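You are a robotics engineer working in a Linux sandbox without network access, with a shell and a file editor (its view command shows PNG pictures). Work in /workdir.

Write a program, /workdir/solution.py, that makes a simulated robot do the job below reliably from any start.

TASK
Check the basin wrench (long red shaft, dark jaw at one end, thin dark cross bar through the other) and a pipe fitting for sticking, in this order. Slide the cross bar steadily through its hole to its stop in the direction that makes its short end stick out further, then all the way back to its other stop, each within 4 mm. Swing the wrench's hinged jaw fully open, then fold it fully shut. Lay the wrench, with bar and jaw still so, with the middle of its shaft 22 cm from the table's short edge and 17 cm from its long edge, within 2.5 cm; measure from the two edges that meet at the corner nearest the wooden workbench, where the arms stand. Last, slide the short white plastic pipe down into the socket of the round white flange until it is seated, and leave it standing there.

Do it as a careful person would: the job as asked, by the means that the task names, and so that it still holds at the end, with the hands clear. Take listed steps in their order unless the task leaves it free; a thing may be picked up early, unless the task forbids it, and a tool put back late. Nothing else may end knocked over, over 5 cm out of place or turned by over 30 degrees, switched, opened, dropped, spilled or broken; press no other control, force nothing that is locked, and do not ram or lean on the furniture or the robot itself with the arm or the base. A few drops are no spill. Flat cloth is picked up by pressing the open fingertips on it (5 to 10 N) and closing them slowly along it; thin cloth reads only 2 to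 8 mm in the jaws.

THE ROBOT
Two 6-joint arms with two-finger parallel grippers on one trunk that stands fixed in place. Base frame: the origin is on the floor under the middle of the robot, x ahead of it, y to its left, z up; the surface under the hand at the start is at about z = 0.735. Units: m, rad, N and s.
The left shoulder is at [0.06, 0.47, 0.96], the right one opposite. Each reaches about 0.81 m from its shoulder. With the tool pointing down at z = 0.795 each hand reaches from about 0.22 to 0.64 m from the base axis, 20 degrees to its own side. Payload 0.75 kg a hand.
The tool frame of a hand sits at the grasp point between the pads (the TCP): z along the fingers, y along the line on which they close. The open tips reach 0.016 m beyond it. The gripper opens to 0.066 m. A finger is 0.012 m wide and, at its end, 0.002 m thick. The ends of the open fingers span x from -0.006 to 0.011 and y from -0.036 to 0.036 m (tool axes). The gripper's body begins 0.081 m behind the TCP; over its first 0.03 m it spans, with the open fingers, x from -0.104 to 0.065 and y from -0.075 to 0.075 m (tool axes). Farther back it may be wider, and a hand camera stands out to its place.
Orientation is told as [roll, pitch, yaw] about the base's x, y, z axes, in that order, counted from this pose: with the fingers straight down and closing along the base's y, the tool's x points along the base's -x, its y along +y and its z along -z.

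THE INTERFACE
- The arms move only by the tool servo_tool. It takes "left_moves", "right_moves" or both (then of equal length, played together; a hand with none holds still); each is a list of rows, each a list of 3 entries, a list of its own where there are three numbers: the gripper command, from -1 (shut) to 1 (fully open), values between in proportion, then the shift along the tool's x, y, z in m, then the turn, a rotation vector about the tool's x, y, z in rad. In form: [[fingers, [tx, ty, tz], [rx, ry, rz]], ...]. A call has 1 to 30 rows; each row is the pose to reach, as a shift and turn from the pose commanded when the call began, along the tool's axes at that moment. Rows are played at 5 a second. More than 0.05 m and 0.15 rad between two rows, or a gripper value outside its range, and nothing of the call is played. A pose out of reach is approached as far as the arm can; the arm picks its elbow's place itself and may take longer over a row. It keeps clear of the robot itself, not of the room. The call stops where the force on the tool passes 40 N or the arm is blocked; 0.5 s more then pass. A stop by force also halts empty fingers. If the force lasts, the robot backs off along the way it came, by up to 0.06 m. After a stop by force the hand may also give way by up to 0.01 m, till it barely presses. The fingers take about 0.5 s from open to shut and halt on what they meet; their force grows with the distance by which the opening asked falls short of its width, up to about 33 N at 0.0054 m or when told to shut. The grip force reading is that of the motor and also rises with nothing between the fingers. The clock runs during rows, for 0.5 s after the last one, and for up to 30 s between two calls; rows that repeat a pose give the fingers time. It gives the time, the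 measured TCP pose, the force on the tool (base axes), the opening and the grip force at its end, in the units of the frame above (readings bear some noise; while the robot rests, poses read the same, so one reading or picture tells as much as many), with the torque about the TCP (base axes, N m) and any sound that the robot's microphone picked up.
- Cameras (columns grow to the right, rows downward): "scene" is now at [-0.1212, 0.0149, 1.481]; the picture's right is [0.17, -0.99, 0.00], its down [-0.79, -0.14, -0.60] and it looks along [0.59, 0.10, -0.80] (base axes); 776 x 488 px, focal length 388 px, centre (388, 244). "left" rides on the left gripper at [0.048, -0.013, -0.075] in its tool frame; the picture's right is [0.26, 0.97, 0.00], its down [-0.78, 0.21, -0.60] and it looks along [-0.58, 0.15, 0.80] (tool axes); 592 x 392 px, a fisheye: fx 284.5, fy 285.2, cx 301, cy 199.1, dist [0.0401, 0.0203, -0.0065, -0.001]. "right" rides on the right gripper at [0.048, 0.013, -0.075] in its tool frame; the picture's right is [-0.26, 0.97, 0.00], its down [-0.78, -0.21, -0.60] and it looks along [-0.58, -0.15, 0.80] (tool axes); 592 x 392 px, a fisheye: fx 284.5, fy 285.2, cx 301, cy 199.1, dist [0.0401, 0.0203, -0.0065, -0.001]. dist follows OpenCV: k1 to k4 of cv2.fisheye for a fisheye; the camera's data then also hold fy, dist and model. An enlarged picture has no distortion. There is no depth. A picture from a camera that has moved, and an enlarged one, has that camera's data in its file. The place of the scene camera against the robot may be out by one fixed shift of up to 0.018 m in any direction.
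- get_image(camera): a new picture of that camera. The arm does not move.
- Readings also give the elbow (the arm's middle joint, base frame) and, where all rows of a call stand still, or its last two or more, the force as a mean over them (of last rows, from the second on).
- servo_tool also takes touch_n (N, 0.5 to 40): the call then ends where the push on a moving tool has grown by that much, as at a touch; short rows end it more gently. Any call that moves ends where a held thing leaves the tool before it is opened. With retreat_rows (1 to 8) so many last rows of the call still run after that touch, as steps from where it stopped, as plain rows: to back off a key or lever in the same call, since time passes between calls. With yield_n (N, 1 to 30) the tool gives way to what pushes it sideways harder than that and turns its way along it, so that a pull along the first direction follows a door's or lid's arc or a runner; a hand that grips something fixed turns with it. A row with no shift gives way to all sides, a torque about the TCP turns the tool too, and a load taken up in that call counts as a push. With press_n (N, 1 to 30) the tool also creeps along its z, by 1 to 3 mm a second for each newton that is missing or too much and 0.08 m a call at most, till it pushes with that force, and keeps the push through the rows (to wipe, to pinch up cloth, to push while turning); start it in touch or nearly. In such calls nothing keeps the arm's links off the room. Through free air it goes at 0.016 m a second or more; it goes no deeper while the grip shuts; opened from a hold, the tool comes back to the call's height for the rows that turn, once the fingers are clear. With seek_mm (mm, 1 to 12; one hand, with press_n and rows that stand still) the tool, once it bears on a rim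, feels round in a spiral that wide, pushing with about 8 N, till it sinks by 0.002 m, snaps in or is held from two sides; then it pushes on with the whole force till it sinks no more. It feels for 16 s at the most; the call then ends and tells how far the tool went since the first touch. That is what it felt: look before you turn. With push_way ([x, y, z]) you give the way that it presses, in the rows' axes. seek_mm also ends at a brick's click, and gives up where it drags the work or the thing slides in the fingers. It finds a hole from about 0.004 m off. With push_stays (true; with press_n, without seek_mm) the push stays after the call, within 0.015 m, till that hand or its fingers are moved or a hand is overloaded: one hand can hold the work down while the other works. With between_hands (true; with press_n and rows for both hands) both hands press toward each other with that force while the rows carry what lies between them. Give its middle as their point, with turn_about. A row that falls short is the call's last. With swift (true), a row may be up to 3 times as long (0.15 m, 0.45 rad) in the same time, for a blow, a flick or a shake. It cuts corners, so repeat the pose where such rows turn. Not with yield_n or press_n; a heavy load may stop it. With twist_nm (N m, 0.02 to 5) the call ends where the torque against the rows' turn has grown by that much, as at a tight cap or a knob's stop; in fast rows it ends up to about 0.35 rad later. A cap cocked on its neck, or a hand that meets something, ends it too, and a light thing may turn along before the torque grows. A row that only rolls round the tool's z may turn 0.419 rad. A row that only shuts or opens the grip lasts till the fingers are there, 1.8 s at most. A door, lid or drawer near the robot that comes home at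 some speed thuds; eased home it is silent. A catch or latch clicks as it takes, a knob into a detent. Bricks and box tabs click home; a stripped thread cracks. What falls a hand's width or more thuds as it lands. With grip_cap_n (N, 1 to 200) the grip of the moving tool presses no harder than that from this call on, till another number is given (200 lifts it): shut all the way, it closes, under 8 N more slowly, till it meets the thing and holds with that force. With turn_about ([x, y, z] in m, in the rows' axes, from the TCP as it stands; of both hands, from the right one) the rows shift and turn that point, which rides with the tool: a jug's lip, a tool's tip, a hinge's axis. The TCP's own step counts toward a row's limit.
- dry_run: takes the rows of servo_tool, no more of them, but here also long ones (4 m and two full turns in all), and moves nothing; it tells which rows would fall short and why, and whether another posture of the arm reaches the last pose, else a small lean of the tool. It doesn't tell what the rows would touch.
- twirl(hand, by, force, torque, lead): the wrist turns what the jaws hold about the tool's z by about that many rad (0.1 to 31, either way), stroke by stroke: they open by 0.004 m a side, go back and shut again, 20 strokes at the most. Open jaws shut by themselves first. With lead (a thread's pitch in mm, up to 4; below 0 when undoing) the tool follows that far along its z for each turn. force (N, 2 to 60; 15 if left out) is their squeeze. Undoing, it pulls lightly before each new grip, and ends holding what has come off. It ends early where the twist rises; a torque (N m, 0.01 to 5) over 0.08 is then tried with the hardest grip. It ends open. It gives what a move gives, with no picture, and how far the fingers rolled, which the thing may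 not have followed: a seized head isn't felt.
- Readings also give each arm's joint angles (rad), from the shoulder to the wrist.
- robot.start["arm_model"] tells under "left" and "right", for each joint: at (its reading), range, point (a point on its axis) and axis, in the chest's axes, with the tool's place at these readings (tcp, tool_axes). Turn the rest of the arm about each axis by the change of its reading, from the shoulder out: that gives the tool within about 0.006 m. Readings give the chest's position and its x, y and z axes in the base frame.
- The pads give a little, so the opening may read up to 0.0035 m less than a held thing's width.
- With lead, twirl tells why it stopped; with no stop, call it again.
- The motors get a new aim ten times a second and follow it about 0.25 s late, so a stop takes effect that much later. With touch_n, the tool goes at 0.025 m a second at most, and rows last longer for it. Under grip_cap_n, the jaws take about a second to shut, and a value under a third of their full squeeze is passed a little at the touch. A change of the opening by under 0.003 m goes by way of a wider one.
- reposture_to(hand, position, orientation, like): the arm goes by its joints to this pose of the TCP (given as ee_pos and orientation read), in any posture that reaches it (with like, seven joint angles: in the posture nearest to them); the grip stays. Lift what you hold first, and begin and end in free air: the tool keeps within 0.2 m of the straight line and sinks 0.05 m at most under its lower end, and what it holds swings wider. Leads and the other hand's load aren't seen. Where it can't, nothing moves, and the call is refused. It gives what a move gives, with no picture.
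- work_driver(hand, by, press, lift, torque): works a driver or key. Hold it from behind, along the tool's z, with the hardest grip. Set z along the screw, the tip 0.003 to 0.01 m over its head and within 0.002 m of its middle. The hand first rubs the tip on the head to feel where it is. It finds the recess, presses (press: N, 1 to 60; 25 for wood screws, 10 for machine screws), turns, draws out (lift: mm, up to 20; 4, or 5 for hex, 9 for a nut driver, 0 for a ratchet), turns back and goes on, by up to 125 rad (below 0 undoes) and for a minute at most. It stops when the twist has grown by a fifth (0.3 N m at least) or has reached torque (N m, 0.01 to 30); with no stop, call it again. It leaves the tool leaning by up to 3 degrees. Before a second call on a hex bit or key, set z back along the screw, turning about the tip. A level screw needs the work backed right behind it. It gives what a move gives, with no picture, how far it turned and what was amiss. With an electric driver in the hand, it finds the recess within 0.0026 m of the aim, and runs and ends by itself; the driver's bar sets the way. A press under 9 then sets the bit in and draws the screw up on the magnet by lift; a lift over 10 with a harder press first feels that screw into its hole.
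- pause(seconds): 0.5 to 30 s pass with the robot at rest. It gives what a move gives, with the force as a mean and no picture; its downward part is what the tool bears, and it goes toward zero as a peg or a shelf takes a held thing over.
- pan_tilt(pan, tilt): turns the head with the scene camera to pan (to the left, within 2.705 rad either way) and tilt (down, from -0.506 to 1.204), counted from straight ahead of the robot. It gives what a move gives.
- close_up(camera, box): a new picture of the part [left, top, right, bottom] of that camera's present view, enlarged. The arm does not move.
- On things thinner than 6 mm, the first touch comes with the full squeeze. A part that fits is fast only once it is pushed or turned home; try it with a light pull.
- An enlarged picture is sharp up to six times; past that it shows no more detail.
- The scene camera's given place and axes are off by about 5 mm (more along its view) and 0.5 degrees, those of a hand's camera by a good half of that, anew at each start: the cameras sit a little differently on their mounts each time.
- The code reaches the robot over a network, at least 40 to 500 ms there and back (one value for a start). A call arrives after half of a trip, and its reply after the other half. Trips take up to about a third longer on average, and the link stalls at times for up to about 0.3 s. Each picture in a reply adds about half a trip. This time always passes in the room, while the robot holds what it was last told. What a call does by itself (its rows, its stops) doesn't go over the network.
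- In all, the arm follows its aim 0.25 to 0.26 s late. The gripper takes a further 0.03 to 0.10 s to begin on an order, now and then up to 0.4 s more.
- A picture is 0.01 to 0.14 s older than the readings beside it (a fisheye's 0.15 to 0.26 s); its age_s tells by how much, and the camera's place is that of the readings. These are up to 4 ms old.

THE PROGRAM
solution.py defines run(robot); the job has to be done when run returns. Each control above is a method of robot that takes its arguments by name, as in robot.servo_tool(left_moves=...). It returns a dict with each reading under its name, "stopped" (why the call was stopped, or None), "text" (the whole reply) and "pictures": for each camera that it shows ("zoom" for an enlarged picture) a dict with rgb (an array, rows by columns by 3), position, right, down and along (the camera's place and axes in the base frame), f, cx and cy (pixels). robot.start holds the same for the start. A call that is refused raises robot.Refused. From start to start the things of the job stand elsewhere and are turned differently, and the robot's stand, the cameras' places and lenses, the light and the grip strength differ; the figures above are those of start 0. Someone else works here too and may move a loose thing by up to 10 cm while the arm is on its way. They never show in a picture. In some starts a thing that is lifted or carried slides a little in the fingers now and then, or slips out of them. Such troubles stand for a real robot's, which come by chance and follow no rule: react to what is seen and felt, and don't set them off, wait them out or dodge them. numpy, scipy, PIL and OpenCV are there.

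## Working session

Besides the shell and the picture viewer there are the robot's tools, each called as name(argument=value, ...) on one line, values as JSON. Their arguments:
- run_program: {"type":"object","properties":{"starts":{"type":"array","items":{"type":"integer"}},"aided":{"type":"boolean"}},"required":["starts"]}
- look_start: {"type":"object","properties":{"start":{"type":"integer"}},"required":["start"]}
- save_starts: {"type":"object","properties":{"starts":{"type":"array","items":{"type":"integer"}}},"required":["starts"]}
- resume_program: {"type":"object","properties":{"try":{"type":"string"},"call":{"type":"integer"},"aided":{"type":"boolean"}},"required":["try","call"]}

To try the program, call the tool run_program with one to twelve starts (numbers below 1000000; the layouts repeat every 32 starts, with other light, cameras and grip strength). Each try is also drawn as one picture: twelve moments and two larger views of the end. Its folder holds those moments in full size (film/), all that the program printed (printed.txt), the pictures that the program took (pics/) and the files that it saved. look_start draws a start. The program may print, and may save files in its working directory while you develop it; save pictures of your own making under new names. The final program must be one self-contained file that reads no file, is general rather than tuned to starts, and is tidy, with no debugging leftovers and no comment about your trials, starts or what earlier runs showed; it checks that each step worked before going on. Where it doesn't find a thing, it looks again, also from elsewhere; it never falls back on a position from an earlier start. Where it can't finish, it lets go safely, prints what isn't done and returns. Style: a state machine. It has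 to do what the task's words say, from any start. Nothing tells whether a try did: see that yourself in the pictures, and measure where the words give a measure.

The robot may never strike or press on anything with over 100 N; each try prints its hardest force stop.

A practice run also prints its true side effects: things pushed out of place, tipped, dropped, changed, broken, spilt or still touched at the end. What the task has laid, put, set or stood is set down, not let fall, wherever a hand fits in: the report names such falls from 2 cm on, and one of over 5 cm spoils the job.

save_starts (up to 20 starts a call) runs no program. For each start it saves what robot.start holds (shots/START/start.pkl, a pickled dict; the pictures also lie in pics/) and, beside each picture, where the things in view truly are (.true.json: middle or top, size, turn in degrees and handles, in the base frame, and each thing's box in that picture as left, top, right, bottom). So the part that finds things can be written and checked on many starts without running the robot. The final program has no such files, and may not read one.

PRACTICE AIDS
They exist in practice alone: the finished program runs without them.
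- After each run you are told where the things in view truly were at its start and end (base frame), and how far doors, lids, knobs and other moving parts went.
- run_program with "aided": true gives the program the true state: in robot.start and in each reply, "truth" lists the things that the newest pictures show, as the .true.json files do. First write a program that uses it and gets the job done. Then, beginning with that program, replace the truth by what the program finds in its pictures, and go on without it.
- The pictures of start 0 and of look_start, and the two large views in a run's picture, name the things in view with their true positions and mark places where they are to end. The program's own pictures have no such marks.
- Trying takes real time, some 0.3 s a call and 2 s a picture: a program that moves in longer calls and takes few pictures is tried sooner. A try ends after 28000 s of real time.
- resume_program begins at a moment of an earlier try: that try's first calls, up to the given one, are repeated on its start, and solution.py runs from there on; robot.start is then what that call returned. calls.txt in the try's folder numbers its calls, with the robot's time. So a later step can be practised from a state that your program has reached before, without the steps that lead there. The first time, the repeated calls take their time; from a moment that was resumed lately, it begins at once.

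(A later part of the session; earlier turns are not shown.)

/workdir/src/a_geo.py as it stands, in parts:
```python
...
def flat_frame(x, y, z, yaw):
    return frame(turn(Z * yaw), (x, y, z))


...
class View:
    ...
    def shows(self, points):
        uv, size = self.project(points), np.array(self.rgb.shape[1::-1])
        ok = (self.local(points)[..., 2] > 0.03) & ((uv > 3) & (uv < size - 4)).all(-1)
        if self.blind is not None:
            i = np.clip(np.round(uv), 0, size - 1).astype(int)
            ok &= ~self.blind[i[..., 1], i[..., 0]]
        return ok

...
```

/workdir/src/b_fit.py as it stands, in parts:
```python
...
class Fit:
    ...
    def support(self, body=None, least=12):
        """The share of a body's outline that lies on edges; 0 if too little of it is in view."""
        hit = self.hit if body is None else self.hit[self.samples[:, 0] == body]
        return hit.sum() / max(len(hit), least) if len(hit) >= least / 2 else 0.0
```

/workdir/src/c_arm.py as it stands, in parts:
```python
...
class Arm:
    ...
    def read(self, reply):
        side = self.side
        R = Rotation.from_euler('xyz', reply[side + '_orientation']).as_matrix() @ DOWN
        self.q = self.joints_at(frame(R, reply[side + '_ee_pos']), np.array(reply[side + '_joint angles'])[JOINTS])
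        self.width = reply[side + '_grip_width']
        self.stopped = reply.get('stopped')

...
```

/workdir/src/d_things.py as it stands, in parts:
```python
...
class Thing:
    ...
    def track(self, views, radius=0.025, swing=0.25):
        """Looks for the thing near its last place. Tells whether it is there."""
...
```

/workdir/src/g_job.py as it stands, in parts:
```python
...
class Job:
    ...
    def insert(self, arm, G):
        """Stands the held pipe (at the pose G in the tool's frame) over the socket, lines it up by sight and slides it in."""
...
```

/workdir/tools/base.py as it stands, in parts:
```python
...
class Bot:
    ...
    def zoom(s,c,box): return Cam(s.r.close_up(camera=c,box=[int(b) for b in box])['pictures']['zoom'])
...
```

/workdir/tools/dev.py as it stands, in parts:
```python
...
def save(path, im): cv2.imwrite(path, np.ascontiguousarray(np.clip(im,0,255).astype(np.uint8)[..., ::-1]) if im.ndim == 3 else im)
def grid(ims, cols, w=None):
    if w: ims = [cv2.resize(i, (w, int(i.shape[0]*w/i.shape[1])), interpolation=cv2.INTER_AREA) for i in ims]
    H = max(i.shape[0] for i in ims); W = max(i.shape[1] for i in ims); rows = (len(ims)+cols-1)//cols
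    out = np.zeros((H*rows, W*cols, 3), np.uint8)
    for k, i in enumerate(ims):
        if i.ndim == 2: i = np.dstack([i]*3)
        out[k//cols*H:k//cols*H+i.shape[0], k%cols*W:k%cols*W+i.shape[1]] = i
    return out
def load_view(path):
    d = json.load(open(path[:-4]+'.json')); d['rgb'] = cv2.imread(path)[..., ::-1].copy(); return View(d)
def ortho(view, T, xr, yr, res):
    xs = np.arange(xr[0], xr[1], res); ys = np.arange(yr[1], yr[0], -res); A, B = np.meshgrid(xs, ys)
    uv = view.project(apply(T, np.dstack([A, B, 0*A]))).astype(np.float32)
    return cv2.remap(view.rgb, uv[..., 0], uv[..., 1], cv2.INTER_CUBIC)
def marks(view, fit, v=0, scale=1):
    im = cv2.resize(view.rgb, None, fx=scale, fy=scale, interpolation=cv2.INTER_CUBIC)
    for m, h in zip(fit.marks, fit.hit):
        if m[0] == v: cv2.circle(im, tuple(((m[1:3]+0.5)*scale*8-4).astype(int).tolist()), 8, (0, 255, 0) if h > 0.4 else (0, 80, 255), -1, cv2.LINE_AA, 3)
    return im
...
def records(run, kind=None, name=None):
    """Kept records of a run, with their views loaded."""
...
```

resume_program(try="022_start0", call=56, aided=true)

```text
start 0: the program ran to its end; ended at 306 s after 88 calls; force stops 0; side effects: none; picture: runs/023_start0/film.png
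truly, at the start (base frame, m): wrench cross bar middle [0.262, -0.024, 0.744], slid to 0.008 (shut 0.0, open 0.03); wrench jaw middle [0.481, 0.143, 0.746], turned to 0.2 degrees (shut 0.0, open 60.0); basin wrench middle [0.373, 0.048, 0.745], turned 46.0 degrees; white pipe stub middle [0.425, -0.033, 0.746], turned -32.0 degrees; socket flange middle [0.511, 0.026, 0.751], turned -45.0 degrees; bagged supply tube middle [0.379, 0.251, 0.745], turned 43.0 degrees; large roller wheel middle [0.537, 0.104, 0.747], turned to 0.7 degrees (shut 0.0, open 360.0); rubber eraser block middle [0.552, -0.177, 0.747], turned 35.0 degrees; square key middle [0.58, -0.175, 0.742], turned -56.0 degrees; rubber stopper middle [0.574, -0.202, 0.746], turned 45.0 degrees; brass slug middle [0.6, -0.157, 0.741], turned 45.0 degrees; carpenter pencil middle [0.604, -0.139, 0.741], turned 27.0 degrees; steel coupler middle [0.604, -0.177, 0.744], turned 45.0 degrees; brad box middle [0.604, 0.317, 0.746], turned 108.0 degrees; rubber washer middle [0.623, -0.156, 0.74], turned 45.0 degrees; spline roller middle [0.625, 0.099, 0.747], turned -3.0 degrees
truly, at the end (base frame, m): wrench cross bar middle [0.276, -0.024, 0.744], slid to 0.0053 (shut 0.0, open 0.03); wrench jaw middle [0.479, 0.165, 0.746], turned to 7.2 degrees (shut 0.0, open 60.0); basin wrench middle [0.381, 0.057, 0.745], turned 52.0 degrees; white pipe stub middle [0.425, -0.033, 0.746], turned -32.0 degrees; socket flange middle [0.511, 0.026, 0.751], turned -45.0 degrees; large roller wheel middle [0.537, 0.104, 0.747], turned to 0.7 degrees (shut 0.0, open 360.0); midget wrench pouch middle [0.622, 0.021, 0.738], turned 44.0 degrees; bagged supply tube middle [0.379, 0.251, 0.745], turned 43.0 degrees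; large socket middle [0.636, -0.143, 0.748], turned 45.0 degrees; spline roller middle [0.625, 0.099, 0.747], turned -3.0 degrees; amber screwdriver middle [0.638, -0.074, 0.751], turned -134.0 degrees; half-inch wrench middle [0.689, -0.042, 0.741], turned 45.0 degrees; thin wrench middle [0.695, -0.052, 0.745], turned 41.0 degrees; medium wrench middle [0.708, -0.058, 0.742], turned 45.0 degrees; tote tray middle [0.732, -0.108, 0.763], turned 48.0 degrees; pocket screwdriver middle [0.7, -0.229, 0.744], turned 41.0 degrees
truly, parts that move: wrench cross bar slides from 0 (shut) to 30 (open) mm: 8 at the start, -0 to 30 on the way, 5.3 at the end; wrench jaw turns from 0 (shut) to 60 (open) degrees: 0.2 at the start, -0 to 7.3 on the way, 7.2 at the end; large roller wheel turns from 0 (shut) to 360 (open) degrees: 0.7 at the start, 0.7 to 0.7 on the way, 0.7 at the end; small roller wheel turns from 0 (shut) to 360 (open) degrees: 0.4 at the start, 0.4 to 0.4 on the way, 0.4 at the end
down [-0.4  0.4  0.2 -2.4  3.6  1.1]
   held 0.0088 [ 0.4  0.9  0.3 -0.6 -1.   0.1] W 377,54,745 y49 t0 | 0.0297 | 0.9 | P 425,-33,746 y-32 t0 | F 511,26,751 y-45 t0
PRESS 0.006 [-2.1, -3.9, 5.9]
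  pressed [-3.8, -6.6, 8.1] [ 1.4  1.  -2.8  2.5 -5.6 -0.3]
  STROKE [-7.2, -19.1, 9.7] [  4.   -1.1  -0.9  -0.8  -0.7 -10.3] W 378,55,746 y49 t3 | -0.0 | 0.1 | P 425,-33,746 y-32 t0 | F 511,26,751 y-45 t0
   track basin wrench 0.34 [0.34, 0.82, 0.0] [ 0.1  2.9  0.   3.5 -0.5  0. ]
   parts [0.34, 0.82, 0.0] [  0.1   0.1   0.    1.8   0.3 100. ] slide -0.5 jaw 0.8
  AFTER W 377,55,745 y49 t0 | 0.0 | 0.1 | P 425,-33,746 y-32 t0 | F 511,26,751 y-45 t0
plan basin wrench 1 0.0 right [60. 44. 82.  0. 53. 94.]
   track basin wrench 0.32 [0.34, 0.84, 0.0] [-0.3 -0.3  0.   0.   0.1  0. ]
   parts [0.34, 0.84, 0.0] [  0.1   0.1   0.    1.8   0.3 100. ] slide -0.4 jaw 0.8
   down [-0.7  1.   1.3  7.6  4.3 -0.6]
   down [ 0.7 -2.5 -2.7 -9.2 -0.7  1. ]
   down [-0.2  2.4  2.1  8.8  2.1  1.6]
   held 0.0091 [-0.1  2.9  2.1  7.   3.3 -0.2] W 378,58,745 y49 t0 | 0.0001 | 1.3 | P 425,-33,746 y-32 t0 | F 511,26,751 y-45 t0
PRESS 0.0 [-8.3, -16.4, 4.4]
  STROKE [7.3, 15.0, -7.8] [-2.   3.6  2.   6.6 -0.4  8.9] W 382,50,745 y52 t0 | 0.019 | 1.3 | P 425,-33,746 y-32 t0 | F 511,26,751 y-45 t0
   track basin wrench 0.29 [0.36, 0.84, 0.0] [  6.2  -5.3   0.   57.7 -12.1   0. ]
   parts [0.36, 0.84, 0.0] [  0.1   0.1   0.    1.6   0.3 100. ] slide 17.8 jaw 0.8
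  AFTER W 382,50,745 y52 t0 | 0.0191 | 1.3 | P 425,-33,746 y-32 t0 | F 511,26,751 y-45 t0
plan basin wrench 1 0.0 right [56. 44. 83.  0. 53. 87.]
   track basin wrench 0.34 [0.36, 0.81, 0.0] [-0.1  0.3  0.   1.  -0.1  0. ]
   parts [0.35, 0.81, 0.0] [  0.1   0.1   0.    1.7   0.3 100. ] slide 17.8 jaw 0.8
   down [-1.  -0.4 -0.6 -4.5  3.1  1.2]
   down [-0.1  0.8 -0.2  3.6 -2.1 -4.8]
   down [ 1.2  2.8  1.5  6.2 -1.6 -4.3]
   held 0.0088 [ 1.5  3.2  1.3  7.4 -3.4 -6.3] W 384,54,745 y53 t0 | 0.0188 | 0.4 | P 425,-33,746 y-32 t0 | F 511,26,751 y-45 t0
PRESS 0.02 [-5.9, -6.9, 4.1]
  pressed [-10.7, -14.9, 21.0] [ 4.   5.2 -5.  18.4 -8.6 -5.8]
  STROKE [-4.8, -17.0, 18.8] [ 13.8   0.3  -4.8  21.4 -22.7 -10.5] W 388,58,747 y53 t9 | 0.0071 | -0.0 | P 425,-33,746 y-32 t0 | F 511,26,751 y-45 t0
   track basin wrench 0.31 [0.33, 0.84, 0.0] [-2.1  6.6  0.   2.4  4.6  0. ]
   parts [0.33, 0.84, 0.0] [  0.1   0.1   0.    1.7   0.3 100. ] slide 4.6 jaw 0.8
  AFTER W 381,57,745 y52 t0 | 0.0053 | 7.2 | P 425,-33,746 y-32 t0 | F 511,26,751 y-45 t0
```

```bash
cd /workdir; grep -E "PRESS|pressed|STROKE|AFTER" runs/023_start0/printed.txt | sed 's/| P.*//'
```

```text
PRESS 0.012 [-8.0, -10.3, 5.8]
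  pressed [-10.6, -17.9, 18.0] [ 1.6  1.  -3.1  3.4 -5.   0.8]
  STROKE [3.9, 10.1, -0.1] [-2.7  5.9 -3.7 15.9 -2.9  1. ] W 375,50,746 y47 t5 | 0.0292 | -0.0 
  AFTER W 375,47,745 y47 t0 | 0.03 | 0.5 
PRESS 0.012 [-10.9, -14.8, 4.8]
  pressed [-11.6, -17.5, 17.2] [ 1.8  1.5 -3.7 -0.1  2.4 -4.7]
  STROKE [-5.5, -17.1, 14.1] [  7.3  -0.6  -3.5   1.7 -11.6  -3.9] W 378,51,748 y48 t11 | 0.0016 | -0.0 
  AFTER W 374,53,745 y48 t0 | 0.0021 | 1.9 
PRESS 0.006 [-7.9, -13.6, 5.2]
  pressed [-5.3, -10.2, 10.6] [ 1.6  1.3 -0.7 -0.4 -7.2 -1. ]
  STROKE [8.1, 15.8, -6.3] [-1.6  4.  -2.7 12.9  0.4 -0.2] W 376,54,746 y48 t3 | 0.03 | 1.5 
  AFTER W 376,53,745 y49 t0 | 0.03 | 1.5 
PRESS 0.006 [-2.1, -3.9, 5.9]
  pressed [-3.8, -6.6, 8.1] [ 1.4  1.  -2.8  2.5 -5.6 -0.3]
  STROKE [-7.2, -19.1, 9.7] [  4.   -1.1  -0.9  -0.8  -0.7 -10.3] W 378,55,746 y49 t3 | -0.0 | 0.1 
  AFTER W 377,55,745 y49 t0 | 0.0 | 0.1 
PRESS 0.0 [-8.3, -16.4, 4.4]
  STROKE [7.3, 15.0, -7.8] [-2.   3.6  2.   6.6 -0.4  8.9] W 382,50,745 y52 t0 | 0.019 | 1.3 
  AFTER W 382,50,745 y52 t0 | 0.0191 | 1.3 
PRESS 0.02 [-5.9, -6.9, 4.1]
  pressed [-10.7, -14.9, 21.0] [ 4.   5.2 -5.  18.4 -8.6 -5.8]
  STROKE [-4.8, -17.0, 18.8] [ 13.8   0.3  -4.8  21.4 -22.7 -10.5] W 388,58,747 y53 t9 | 0.0071 | -0.0 
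  AFTER W 381,57,745 y52 t0 | 0.0053 | 7.2 
```

```bash
cd /workdir; cat > scratch/t1.py <<'EOF'
import sys; sys.path.insert(0,'tools')
from dev import *
log=lambda *a:None
THINGS={'basin wrench':Wrench,'white pipe':Pipe,'flange':Flange}
def show(r,size=420):
    th=THINGS[r['name']](); th.x=r['x'].copy()
    ok=th.track(r['views'],r['radius'])
    fit=th.fit(r['views'],th.x)
    im=marks(r['views'][0],fit)
    im=cv2.resize(im,(size,int(size*im.shape[0]/im.shape[1])),interpolation=cv2.INTER_AREA)
    txt=f"{ok} "+' '.join('%.2f'%fit.support(b) for b in range(len(th.bodies)))+(' s%.1f j%.1f'%(th.x[4]*1000,np.degrees(th.x[5])) if r['name']=='basin wrench' else '')
    cv2.putText(im,txt,(4,16),0,0.5,(255,255,0),1,cv2.LINE_AA)
    return im
EOF
python3 - <<'EOF'
exec(open('/workdir/scratch/t1.py').read())
ims=[]
for run in ('022_start0','022_start9'):
    R=records(run,'track','basin wrench')
    for i,r in enumerate(R):
        t=r['truth']
        v=r['views'][0]
        print(run,i,v.path[-12:],v.rgb.shape,t['basin wrench']['centre'],t['wrench cross bar']['now']) if i>12 and i<28 else None
EOF
```

```text
022_start0 13 124_zoom.png (592, 592, 3) [0.382, 0.035, 0.745] 0.0284
022_start0 14 136_zoom.png (592, 592, 3) [0.385, 0.033, 0.745] 0.0294
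022_start0 15 138_zoom.png (592, 592, 3) [0.385, 0.033, 0.745] 0.0294
022_start0 16 151_zoom.png (592, 592, 3) [0.383, 0.035, 0.745] 0.0041
022_start0 17 153_zoom.png (592, 592, 3) [0.383, 0.035, 0.745] 0.0041
022_start0 18 165_zoom.png (592, 592, 3) [0.383, 0.037, 0.745] 0.0006
022_start0 19 169_zoom.png (592, 592, 3) [0.383, 0.037, 0.745] 0.0006
022_start0 20 178_zoom.png (592, 592, 3) [0.385, 0.034, 0.745] 0.0006
022_start0 21 183_zoom.png (592, 592, 3) [0.382, 0.036, 0.745] 0.0006
022_start0 22 202_zoom.png (592, 592, 3) [0.382, 0.036, 0.745] 0.0006
022_start0 23 217_zoom.png (592, 592, 3) [0.419, 0.038, 0.745] 0.0007
022_start0 24 219_zoom.png (592, 592, 3) [0.419, 0.038, 0.745] 0.0007
022_start0 25 221_zoom.png (592, 592, 3) [0.419, 0.038, 0.745] 0.0007
022_start0 26 224_zoom.png (488, 776, 3) [0.419, 0.038, 0.745] 0.0007
022_start0 27 228_zoom.png (488, 776, 3) [0.419, 0.038, 0.745] 0.0007
022_start9 13 126_zoom.png (592, 592, 3) [0.396, 0.131, 0.745] 0.0299
022_start9 14 128_zoom.png (592, 592, 3) [0.396, 0.131, 0.745] 0.0299
022_start9 15 141_zoom.png (592, 592, 3) [0.384, 0.143, 0.745] 0.0246
022_start9 16 143_zoom.png (592, 592, 3) [0.384, 0.143, 0.745] 0.0246
022_start9 17 155_zoom.png (592, 592, 3) [0.381, 0.145, 0.745] -0.0
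022_start9 18 159_zoom.png (592, 592, 3) [0.381, 0.145, 0.745] -0.0
022_start9 19 168_zoom.png (592, 592, 3) [0.383, 0.143, 0.745] 0.0
022_start9 20 173_zoom.png (592, 592, 3) [0.378, 0.147, 0.745] 0.0
022_start9 21 176_zoom.png (592, 592, 3) [0.378, 0.147, 0.745] 0.0
022_start9 22 190_zoom.png (592, 592, 3) [0.411, 0.03, 0.745] 0.001
022_start9 23 192_zoom.png (592, 592, 3) [0.411, 0.03, 0.745] 0.001
022_start9 24 194_zoom.png (592, 592, 3) [0.411, 0.03, 0.745] 0.001
022_start9 25 197_zoom.png (592, 592, 3) [0.411, 0.03, 0.745] 0.001
022_start9 26 199_zoom.png (592, 592, 3) [0.411, 0.03, 0.745] 0.001
022_start9 27 204_zoom.png (488, 776, 3) [0.411, 0.03, 0.745] 0.001
```

```bash
cd /workdir; python3 - <<'EOF'
exec(open('/workdir/scratch/t1.py').read())
ims=[]
R=records('022_start0','track','basin wrench'); ims+=[show(R[i]) for i in (23,24,25)]
R=records('022_start9','track','basin wrench'); ims+=[show(R[i]) for i in (22,23,24,25,26,27)]
save('scratch/o.png',grid(ims,3))
EOF
```

```text
   track basin wrench 0.26 [0.37, 0.56, 0.97] [  4.2  -4.6   0.  -18.8   0.3  36.7]
   parts [0.38, 0.57, 0.97] [ 0.2  0.3  0.   1.4  0.4 12.5] slide 0.2 jaw 2.4
   track basin wrench 0.24 [0.48, 0.52, 0.0] [-2.5  3.1  0.  10.9 -2.8  0. ]
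   parts [0.48, 0.6, 0.0] [  0.2   0.3   0.    1.8   0.9 100. ] slide 4.4 jaw 2.4
   track basin wrench 0.18 [0.4, 0.61, 0.57] [ 0.7  0.9  0.  -8.4 -6.   5.4]
   parts [0.4, 0.61, 0.58] [ 0.2  0.2  0.   1.5  0.5 15.1] slide -1.7 jaw 2.7
   track basin wrench 0.34 [0.43, 0.84, 0.34] [-1.9 -1.4  0.  -7.2 -3.1 27.1]
   parts [0.43, 0.92, 0.67] [ 0.2  0.1  0.   1.3  0.4 10. ] slide 1.2 jaw -5.7
   track basin wrench 0.32 [0.39, 0.64, 0.76] [-0.6 -2.4  0.   3.5 -2.4 63. ]
   parts [0.41, 0.64, 0.84] [ 0.1  0.1  0.   1.4  0.3 62.7] slide 0.3 jaw 22.3
   track basin wrench 0.25 [0.61, 0.0, 0.42] [-0.2  0.9  0.   2.7  0.  73.9]
   parts [0.62, 0.0, 0.42] [ 0.3  0.2  0.   2.2 10.  20.3] slide 0.3 jaw -1.2
   track basin wrench 0.25 [0.6, 0.0, 0.34] [  -1.1   -0.1    0.    -3.1    0.  -122.2]
   parts [0.61, 0.0, 0.55] [ 0.4  0.2  0.   2.4 10.  22.2] slide 0.3 jaw 1.2
   track basin wrench 0.25 [0.57, 0.0, 0.42] [ -0.2   0.2   0.    4.5   0.  108.8]
   parts [0.54, 0.0, 0.46] [ 0.2  0.2  0.   2.  10.  11.9] slide 0.3 jaw 14.4
   track basin wrench 0.36 [0.63, 0.71, 0.71] [ 0.6 -0.5  0.   1.1 -3.9 91.3]
   parts [0.61, 0.89, 0.69] [ 0.1  0.1  0.   0.9  0.2 14.9] slide 0.4 jaw -1.0
```

View /workdir/scratch/o.png

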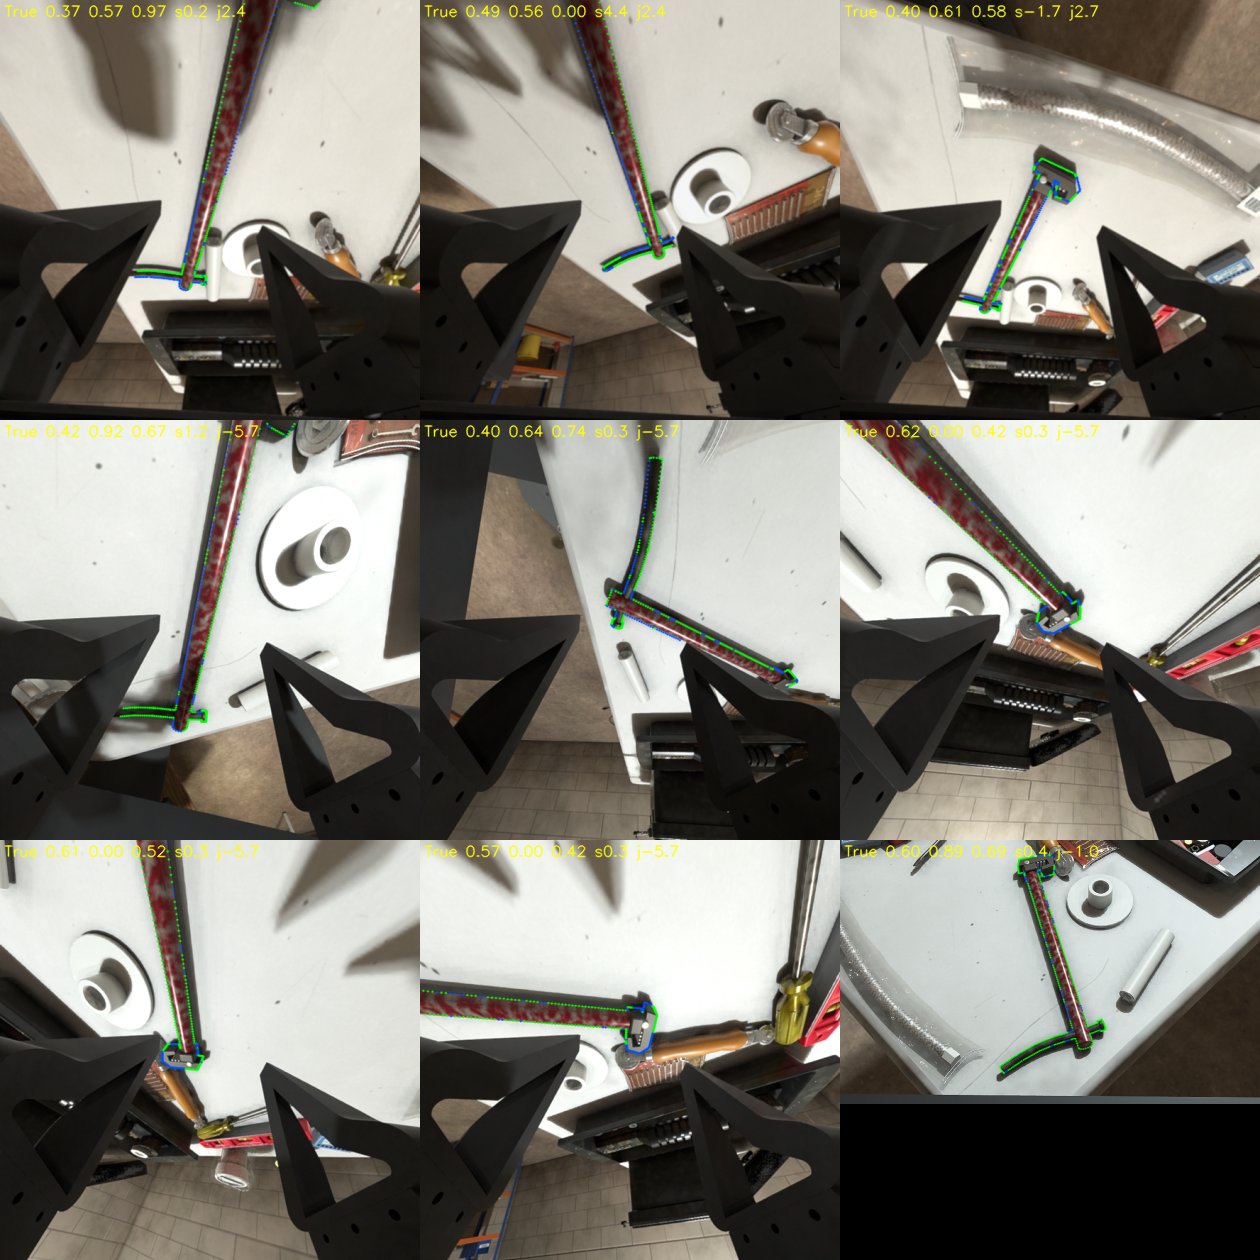

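```bash
cd /workdir; python3 - <<'EOF'
import sys; sys.path.insert(0,'tools')
from dev import *
ps=[p for p in sorted(glob.glob('runs/022_start9/pics/*zoom.png')) if cv2.imread(p).shape[1]==776]
T=flat_frame(0.55,0.1,0.74,-np.pi/2)
ims=[]
for p in ps:
    v=load_view(p)
    if v.shows(np.array([[0.5,0.1,0.74],[0.68,0.2,0.74],[0.68,-0.03,0.74]])).all() and v.f>600:
        im=ortho(v,T,(-0.2,0.2),(-0.15,0.2),0.001); cv2.putText(im,p[-12:-9],(4,16),0,0.6,(255,255,0),2); ims.append(im)
print(len(ims)); save('scratch/o.png',grid(ims[::max(1,len(ims)//9)][:12],3))
EOF
```

```text
1
```

View /workdir/scratch/o.png

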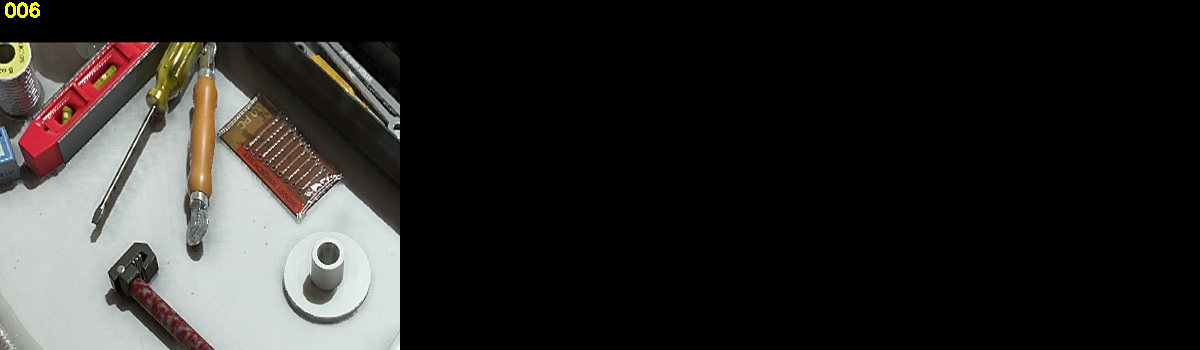

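```bash
cd /workdir; python3 - <<'EOF'
import sys; sys.path.insert(0,'tools')
from dev import *
ps=[p for p in sorted(glob.glob('runs/022_start9/pics/*zoom.png')) if cv2.imread(p).shape[1]==776]
T=flat_frame(0.55,0.1,0.74,-np.pi/2)
ims=[]
for p in ps:
    v=load_view(p)
    if v.shows(np.array([[0.5,0.1,0.74],[0.66,0.15,0.74],[0.66,0.0,0.74]])).all() and v.f>450:
        im=ortho(v,T,(-0.2,0.2),(-0.15,0.25),0.001); cv2.putText(im,p[-12:-9],(4,16),0,0.6,(255,255,0),2); ims.append(im)
print(len(ims)); save('scratch/o.png',grid(ims[::max(1,len(ims)//6)][:6],3))
EOF
```

```text
9
```

View /workdir/scratch/o.png

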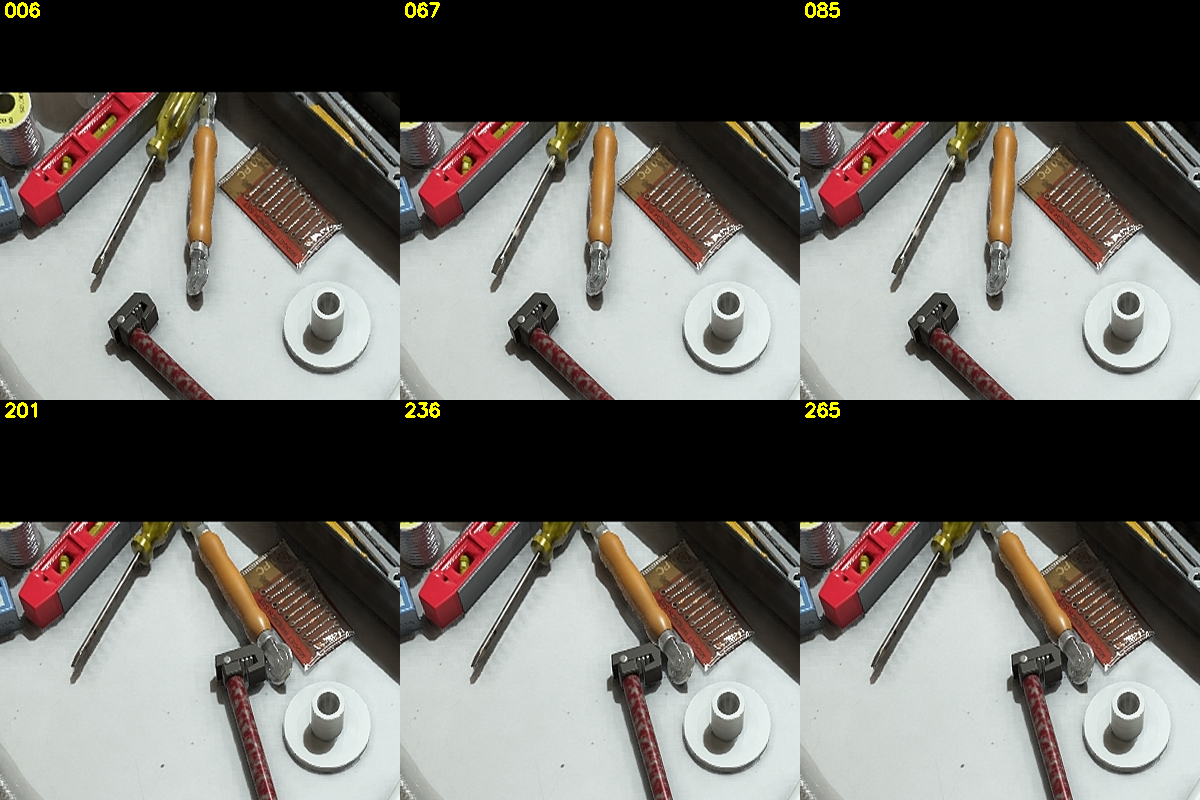

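```bash
cd /workdir; grep -E "held 0.016|carried|   set " runs/022_start9/printed.txt runs/022_start25/printed.txt | cut -c1-140; sed -n '/== seat_pipe/,$p' runs/022_start9/printed.txt | grep -E "^(Trouble|plan|   pipe|   socket|   off|   entering|   in )" | sed 's/W [^|]*|[^|]*|[^|]*| //' | cut -c1-130
```

```text
runs/022_start9/printed.txt:   held 0.0168 [-0.2 -1.4  0.7 -7.3  4.2 -1.9] W 391,74,745 y46 t0 | 0.0087 | 0.2 | P 387,-86,746 y-31 t0 | F 49
runs/022_start9/printed.txt:   carried 0.012 0.0168 W 386,139,747 y58 t2 | 0.0087 | 0.1 | P 387,-86,746 y-31 t0 | F 495,-28,751 y36 t0
runs/022_start9/printed.txt:   set [  2.6  -1.6   5.   -6.8 -11.9   0.8] W 393,133,750 y58 t1 | 0.0087 | 0.1 | P 387,-86,746 y-31 t0 | F 495
runs/022_start9/printed.txt:   held 0.0169 [ 2.9 -1.3 -0.2  0.2 -1.3  3.6] W 380,146,745 y52 t0 | 0.001 | 0.0 | P 387,-86,746 y-31 t0 | F 49
runs/022_start9/printed.txt:   carried 0.044 0.0169 W 409,34,777 y18 t9 | 0.001 | -0.0 | P 387,-86,746 y-31 t0 | F 495,-28,751 y36 t0
runs/022_start9/printed.txt:   set [ 0.4 -1.1  0.7 -0.8 -4.6 -6.7] W 411,30,745 y16 t1 | 0.001 | -0.0 | P 387,-86,746 y-31 t0 | F 495,-28,75
runs/022_start9/printed.txt:   held 0.0168 [ 2.9 -2.3  1.6 -9.3 -7.2  6.4] W 412,28,745 y17 t0 | 0.0021 | 0.0 | P 387,-86,746 y-31 t0 | F 49
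runs/022_start9/printed.txt:   carried 0.012 0.0168 W 407,42,746 y16 t1 | 0.0021 | 0.0 | P 387,-86,746 y-31 t0 | F 495,-28,751 y36 t0
runs/022_start9/printed.txt:   set [  1.1  -2.2   4.4 -11.1  -7.1   3.7] W 411,37,750 y16 t1 | 0.0021 | 0.0 | P 387,-86,746 y-31 t0 | F 495,
runs/022_start25/printed.txt:   carried 0.044 0.017 W 413,58,781 y46 t1 | 0.0007 | -0.0 | P 403,-55,746 y77 t0 | F 511,26,751 y-45 t0
runs/022_start25/printed.txt:   set [  1.4  -2.8   0.8  -6.6 -12.3  -7.4] W 418,52,746 y46 t1 | 0.0007 | -0.0 | P 403,-55,746 y77 t0 | F 511
plan white pipe 0 0.27 right [ 58.  47.  79. -24.  56. 102.]
   pipe [  2.9   0.9  -2.4 -33.2  -3.7] 0.89
   socket [ 3.7 -5.8 -0.9  0. ] [0.25, 0.56]
Trouble: the flange is not where it was
plan white pipe 0 0.32 right [  43.   51.   71.   21.   65. -116.]
   pipe [ -0.1   0.9  -1.1 -22.7  10.4] 0.95
   socket [-1.6  0.7 -0.2  0. ] [0.53, 0.69]
   off [ 1.6 -0.6 23.3] P 499,-28,847 y-67 t90 | F 495,-28,751 y36 t0
   pipe [  0.1  -0.3  -0.7  53.2 -18.3] 0.98
   socket [-0.6  1.  -1.2  0. ] [0.33, 0.87]
   off [ 2.8  2.1 13.3] P 495,-28,836 y-110 t92 | F 495,-28,751 y36 t0
   pipe [  0.   -0.1  -0.6 -21.1  -1.1] 0.94
   socket [-0.4 -0.1 -1.   0. ] [0.51, 0.9]
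   off [-1.5 -2.5  2.4] P 494,-30,825 y-5 t89 | F 495,-28,751 y36 t0
   entering [ 1.9 -1.1 -9.  -1.6 -9.1  1. ] P 495,-29,816 y16 t90 | F 495,-28,751 y36 t0
Trouble: the right arm was stopped: stopped in row 13 (right hand): the force on the tool passed its limit at 40 N (the readings a
plan white pipe 0 0.46 right [ 62.  50.  77. -37.  60. 113.]
   pipe [ 1.6  0.4 -2.6 -2.9  3.9] 0.98
   socket [-0.1  2.2  0.1  0. ] [0.62, 0.78]
   off [ 2.4 -0.7 30.3] P 500,-21,855 y75 t90 | F 498,-21,751 y36 t0
   pipe [ 0.  -0.1 -0.  -0.  -2.4] 0.97
   socket [ 0.1 -0.4 -1.2  0. ] [0.64, 0.82]
   off [-0.4 -0.6 11.3] P 497,-21,834 y-176 t90 | F 498,-21,751 y36 t0
   pipe [ 0.  -0.1 -0.1  0.6 -1. ] 0.96
   socket [-0.1  0.1 -1.3  0. ] [0.63, 0.87]
   off [-1.4  0.6  1.2] P 497,-20,824 y154 t90 | F 498,-21,751 y36 t0
   entering [ 0.   0.1 -3.6 11.1 -2.9  0.2] P 497,-21,822 y121 t90 | F 498,-21,751 y36 t0
Trouble: the pipe missed the socket
plan white pipe 0 0.67 right [ 56.  44.  86. -29.  44. 108.]
   pipe [ 1.3  0.5 -1.3  8.7 -5.3] 0.98
   socket [-0.8  1.5 -0.3  0. ] [0.55, 0.75]
   off [ 4.1 -5.  21.1] P 500,-26,845 y166 t89 | F 496,-22,751 y36 t0
   pipe [  0.1  -0.   -0.7 -23.5  -1.3] 0.93
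   socket [ 0.1  0.2 -0.6  0. ] [0.48, 0.88]
   off [-1.3  0.9 11.8] P 496,-20,835 y-178 t89 | F 496,-22,751 y36 t0
   pipe [-0.  -0.  -0.   1.2 -1.1] 0.93
   socket [-0.1 -0.1 -0.7  0. ] [0.4, 0.89]
   off [-0.1  2.1  4.6] P 496,-19,828 y132 t90 | F 496,-22,751 y36 t0
   entering [ 0.8 -0.8 -7.7 -1.3 -9.1 -1.8] P 496,-22,818 y94 t90 | F 496,-22,751 y36 t0
Trouble: the right arm was stopped: stopped in row 14 (right hand): the force on the tool passed its limit at 40 N (the readings a
plan white pipe 0 0.68 right [  40.   48.   76.   26.   57. -125.]
   pipe [ 0.1  0.6 -2.9 20.   6.1] 0.99
   socket [-0.8  2.1 -1.1  0. ] [0.54, 0.93]
   off [ 2.8 -0.4 23.1] P 500,-16,847 y-61 t90 | F 498,-16,751 y37 t0
   pipe [ 0.7 -0.1 -0.5 -8.9  1.9] 0.9
   socket [-0.2 -0.  -1.7  0. ] [0.68, 0.87]
   off [ 0.3 -1.5 11.9] P 498,-16,835 y-2 t89 | F 498,-16,751 y37 t0
   pipe [-0.8  0.1  0.6  9.4 -1.5] 0.95
   socket [ 0.1  0.2 -1.6  0. ] [0.49, 0.83]
   off [-0.3  1.8  7.3] P 497,-14,830 y-57 t90 | F 498,-16,751 y37 t0
   entering [-0.  -0.4 -9.4 -4.  -0.3 -4.1] P 499,-15,818 y-25 t90 | F 498,-15,751 y37 t0
   in [  0.1  -0.8 -31.1  -5.5  -1.   -5.1] P 499,-15,796 y-24 t90 | F 498,-15,751 y37 t0
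```

```bash
cd /workdir; for r in 022_start9 022_start0 022_start25; do for f in runs/$r/ck_*descent*; do n=$(basename $f | cut -d_ -f2); n=$((10#$n)); echo "-- $r $n"; awk -v n=$n '$1>=n && $1<=n+2' runs/$r/trace.txt | sed 's/servo_tool {} //; s/o=\[[^]]*\]//' | cut -c1-150; done; done; python3 - <<'EOF'
import sys; sys.path.insert(0,'/workdir/tools')
from dev import *
ims=[]
for run,idx in (('022_start9',(0,2,3,5,8)),('022_start25',(0,3)),('022_start0',(2,))):
    R=records(run,'insert')
    for i in idx: ims.append(R[i]['views'][0].rgb)
ims.append(records('022_start9','seated')[0]['views'][0].rgb)
print(ims[0].shape)
save('/workdir/scratch/o.png',grid(ims,3,426))
EOF
```

```text
-- 022_start9 260
260 t=544.3 right p=[0.4888, -0.0255, 0.8215]  F=[-9.3, -10.1, 7.0] T=[0.08, -0.24, -0.08] w=0.0202 g=28.8 
261 t=546.7 right p=[0.4905, -0.0263, 0.8126]  F=[-8.5, -9.8, 7.8] T=[-0.16, 0.37, 0.05] w=0.0202 g=29.4 
262 t=550.0 right p=[0.4911, -0.0204, 0.8094]  F=[0.6, 0.9, 0.1] T=[-0.46, 0.59, -0.06] w=0.0202 g=29.4 stops so far: 1, the hardest at 40 N | stopped
-- 022_start9 307
307 t=632.6 right p=[0.4886, -0.0232, 0.834]  F=[12.7, 10.2, -10.3] T=[0.1, 0.01, 0.09] w=0.0201 g=28.9 stops so far: 1, the hardest at 40 N
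308 t=635.0 right p=[0.4887, -0.023, 0.8307]  F=[-12.4, -9.3, 8.6] T=[-0.26, -0.04, -0.17] w=0.0201 g=28.9 stops so far: 1, the hardest at 40 N
309 t=637.8 right p=[0.4867, -0.0256, 0.8667]  F=[5.9, 3.7, -9.1] T=[0.23, 0.13, 0.19] w=0.0201 g=28.4 stops so far: 1, the hardest at 40 N
-- 022_start9 352
352 t=716.0 right p=[0.4883, -0.02, 0.8241]  F=[-8.6, -11.3, 5.1] T=[0.11, -0.33, -0.03] w=0.0199 g=28.5 stops so far: 1, the hardest at 40 N
353 t=718.4 right p=[0.4889, -0.0206, 0.8164]  F=[-7.9, -10.9, 7.6] T=[-0.15, 0.36, 0.01] w=0.0199 g=28.9 stops so far: 1, the hardest at 40 N
354 t=721.9 right p=[0.4895, -0.0156, 0.8131]  F=[0.5, 1.6, 0.3] T=[-0.41, 0.61, 0.01] w=0.0199 g=29.5 stops so far: 2, the hardest at 40 N | stopped 
-- 022_start9 399
399 t=806.2 right p=[0.4909, -0.0149, 0.8409]  F=[10.1, 12.6, -10.2] T=[-0.13, 0.34, 0.15] w=0.0198 g=28.9 stops so far: 2, the hardest at 40 N
400 t=808.5 right p=[0.4908, -0.0152, 0.8315]  F=[-7.6, -11.7, 8.1] T=[-0.14, 0.37, 0.07] w=0.0198 g=28.7 stops so far: 2, the hardest at 40 N
401 t=811.9 right p=[0.4907, -0.0151, 0.8099]  F=[-7.4, -10.8, 8.8] T=[-0.11, 0.39, 0.09] w=0.0198 g=29.5 stops so far: 2, the hardest at 40 N
-- 022_start0 342
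342 t=758.4 left p=[0.5121, 0.0491, 0.8332]  F=[1.5, 0.2, -8.0] T=[0.29, -0.09, 0.17] w=0.0201 g=32.5 stops so far: 2, the hardest at 40 N
343 t=760.8 left p=[0.5124, 0.0479, 0.8282]  F=[-11.8, 7.7, 8.5] T=[0.36, -0.06, 0.23] w=0.0201 g=32.8 stops so far: 2, the hardest at 40 N
344 t=763.7 left p=[0.5126, 0.0479, 0.8679]  F=[12.2, -10.5, -10.3] T=[-0.07, 0.06, 0.0] w=0.0201 g=32.8 stops so far: 2, the hardest at 40 N
-- 022_start0 386
386 t=867.1 left p=[0.5154, 0.0494, 0.8171]  F=[16.0, -10.7, -11.0] T=[0.32, -0.14, 0.25] w=0.0203 g=32.7 stops so far: 2, the hardest at 40 N
387 t=869.6 left p=[0.5154, 0.0481, 0.8123]  F=[-13.8, 9.0, 8.1] T=[0.18, -0.09, 0.13] w=0.0203 g=33.2 stops so far: 2, the hardest at 40 N
388 t=872.5 left p=[0.5152, 0.047, 0.8525]  F=[15.5, -10.4, -11.4] T=[0.1, -0.11, 0.29] w=0.0203 g=32.5 stops so far: 2, the hardest at 40 N
-- 022_start0 428
428 t=973.2 left p=[0.5184, 0.0468, 0.8194]  F=[-0.4, 1.6, 4.5] T=[-0.23, 0.1, -0.16] w=0.0201 g=33.1 stops so far: 2, the hardest at 40 N
429 t=975.7 left p=[0.5185, 0.0464, 0.8102]  F=[-14.6, 9.9, 6.5] T=[-0.03, 0.06, -0.26] w=0.0201 g=32.4 stops so far: 2, the hardest at 40 N
430 t=979.2 left p=[0.5174, 0.0464, 0.7889]  F=[-14.6, 10.8, 9.1] T=[0.04, 0.0, -0.12] w=0.0201 g=32.9 stops so far: 2, the hardest at 40 N
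-- 022_start25 163
163 t=377.1 right p=[0.5017, 0.0187, 0.8101]  F=[13.4, 11.7, -13.0] T=[-0.47, 0.12, -0.1] w=0.0203 g=33.0 
164 t=379.7 right p=[0.5027, 0.0228, 0.8096]  F=[-9.4, -8.7, 9.8] T=[-0.37, 0.15, -0.04] w=0.0203 g=32.9 
165 t=382.7 right p=[0.5029, 0.0235, 0.8496]  F=[11.8, 11.9, -11.2] T=[0.4, -0.1, 0.11] w=0.0203 g=33.0 
-- 022_start25 207
207 t=464.7 right p=[0.4997, 0.0289, 0.8318]  F=[9.1, 13.7, -10.3] T=[-0.13, -0.13, -0.33] w=0.0203 g=32.7 
208 t=467.3 right p=[0.5008, 0.0329, 0.8305]  F=[-9.4, -13.3, 10.3] T=[-0.15, -0.03, -0.32] w=0.0203 g=33.3 
209 t=470.3 right p=[0.5006, 0.0332, 0.8704]  F=[9.3, 13.1, -8.8] T=[0.17, 0.02, 0.41] w=0.0203 g=32.7 
-- 022_start25 251
251 t=551.0 right p=[0.5036, 0.0209, 0.8342]  F=[0.3, 0.5, -9.1] T=[-0.17, 0.08, -0.18] w=0.0201 g=33.4 
252 t=553.5 right p=[0.504, 0.021, 0.8286]  F=[-8.9, -9.6, 8.1] T=[-0.43, 0.1, -0.1] w=0.0201 g=32.7 
253 t=556.5 right p=[0.5032, 0.0209, 0.8685]  F=[12.0, 10.7, -12.0] T=[0.37, -0.03, 0.15] w=0.0201 g=33.0 
-- 022_start25 298
298 t=642.9 right p=[0.5029, 0.0226, 0.8117]  F=[-9.5, -9.9, 7.2] T=[-0.41, 0.19, -0.14] w=0.02 g=33.7 
299 t=645.5 right p=[0.5044, 0.0242, 0.8095]  F=[-9.6, -9.8, 11.1] T=[-0.37, 0.16, -0.05] w=0.02 g=32.7 
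300 t=648.4 right p=[0.5032, 0.0234, 0.8477]  F=[11.0, 12.3, -12.5] T=[0.38, -0.13, 0.11] w=0.02 g=32.8 
-- 022_start25 340
340 t=729.5 right p=[0.5049, 0.0247, 0.8278]  F=[-11.8, -13.4, 6.1] T=[0.38, -0.09, 0.09] w=0.0203 g=32.8 
341 t=732.0 right p=[0.505, 0.0274, 0.826]  F=[-8.0, -9.6, 8.9] T=[-0.48, 0.11, -0.1] w=0.0203 g=33.2 
342 t=735.0 right p=[0.5037, 0.0268, 0.864]  F=[11.5, 12.9, -10.9] T=[0.37, -0.07, 0.14] w=0.0203 g=33.1 
-- 022_start25 386
386 t=819.4 right p=[0.4984, 0.0276, 0.8311]  F=[9.9, 19.3, -9.5] T=[-0.05, -0.05, -0.4] w=0.0199 g=32.5 
387 t=821.9 right p=[0.4988, 0.0292, 0.8233]  F=[-7.8, -11.6, 5.7] T=[0.02, -0.01, 0.02] w=0.0199 g=32.8 
388 t=825.6 right p=[0.4995, 0.0287, 0.802]  F=[-8.4, -12.9, 9.4] T=[0.05, 0.23, 0.05] w=0.02 g=33.0 
(592, 592, 3)
```

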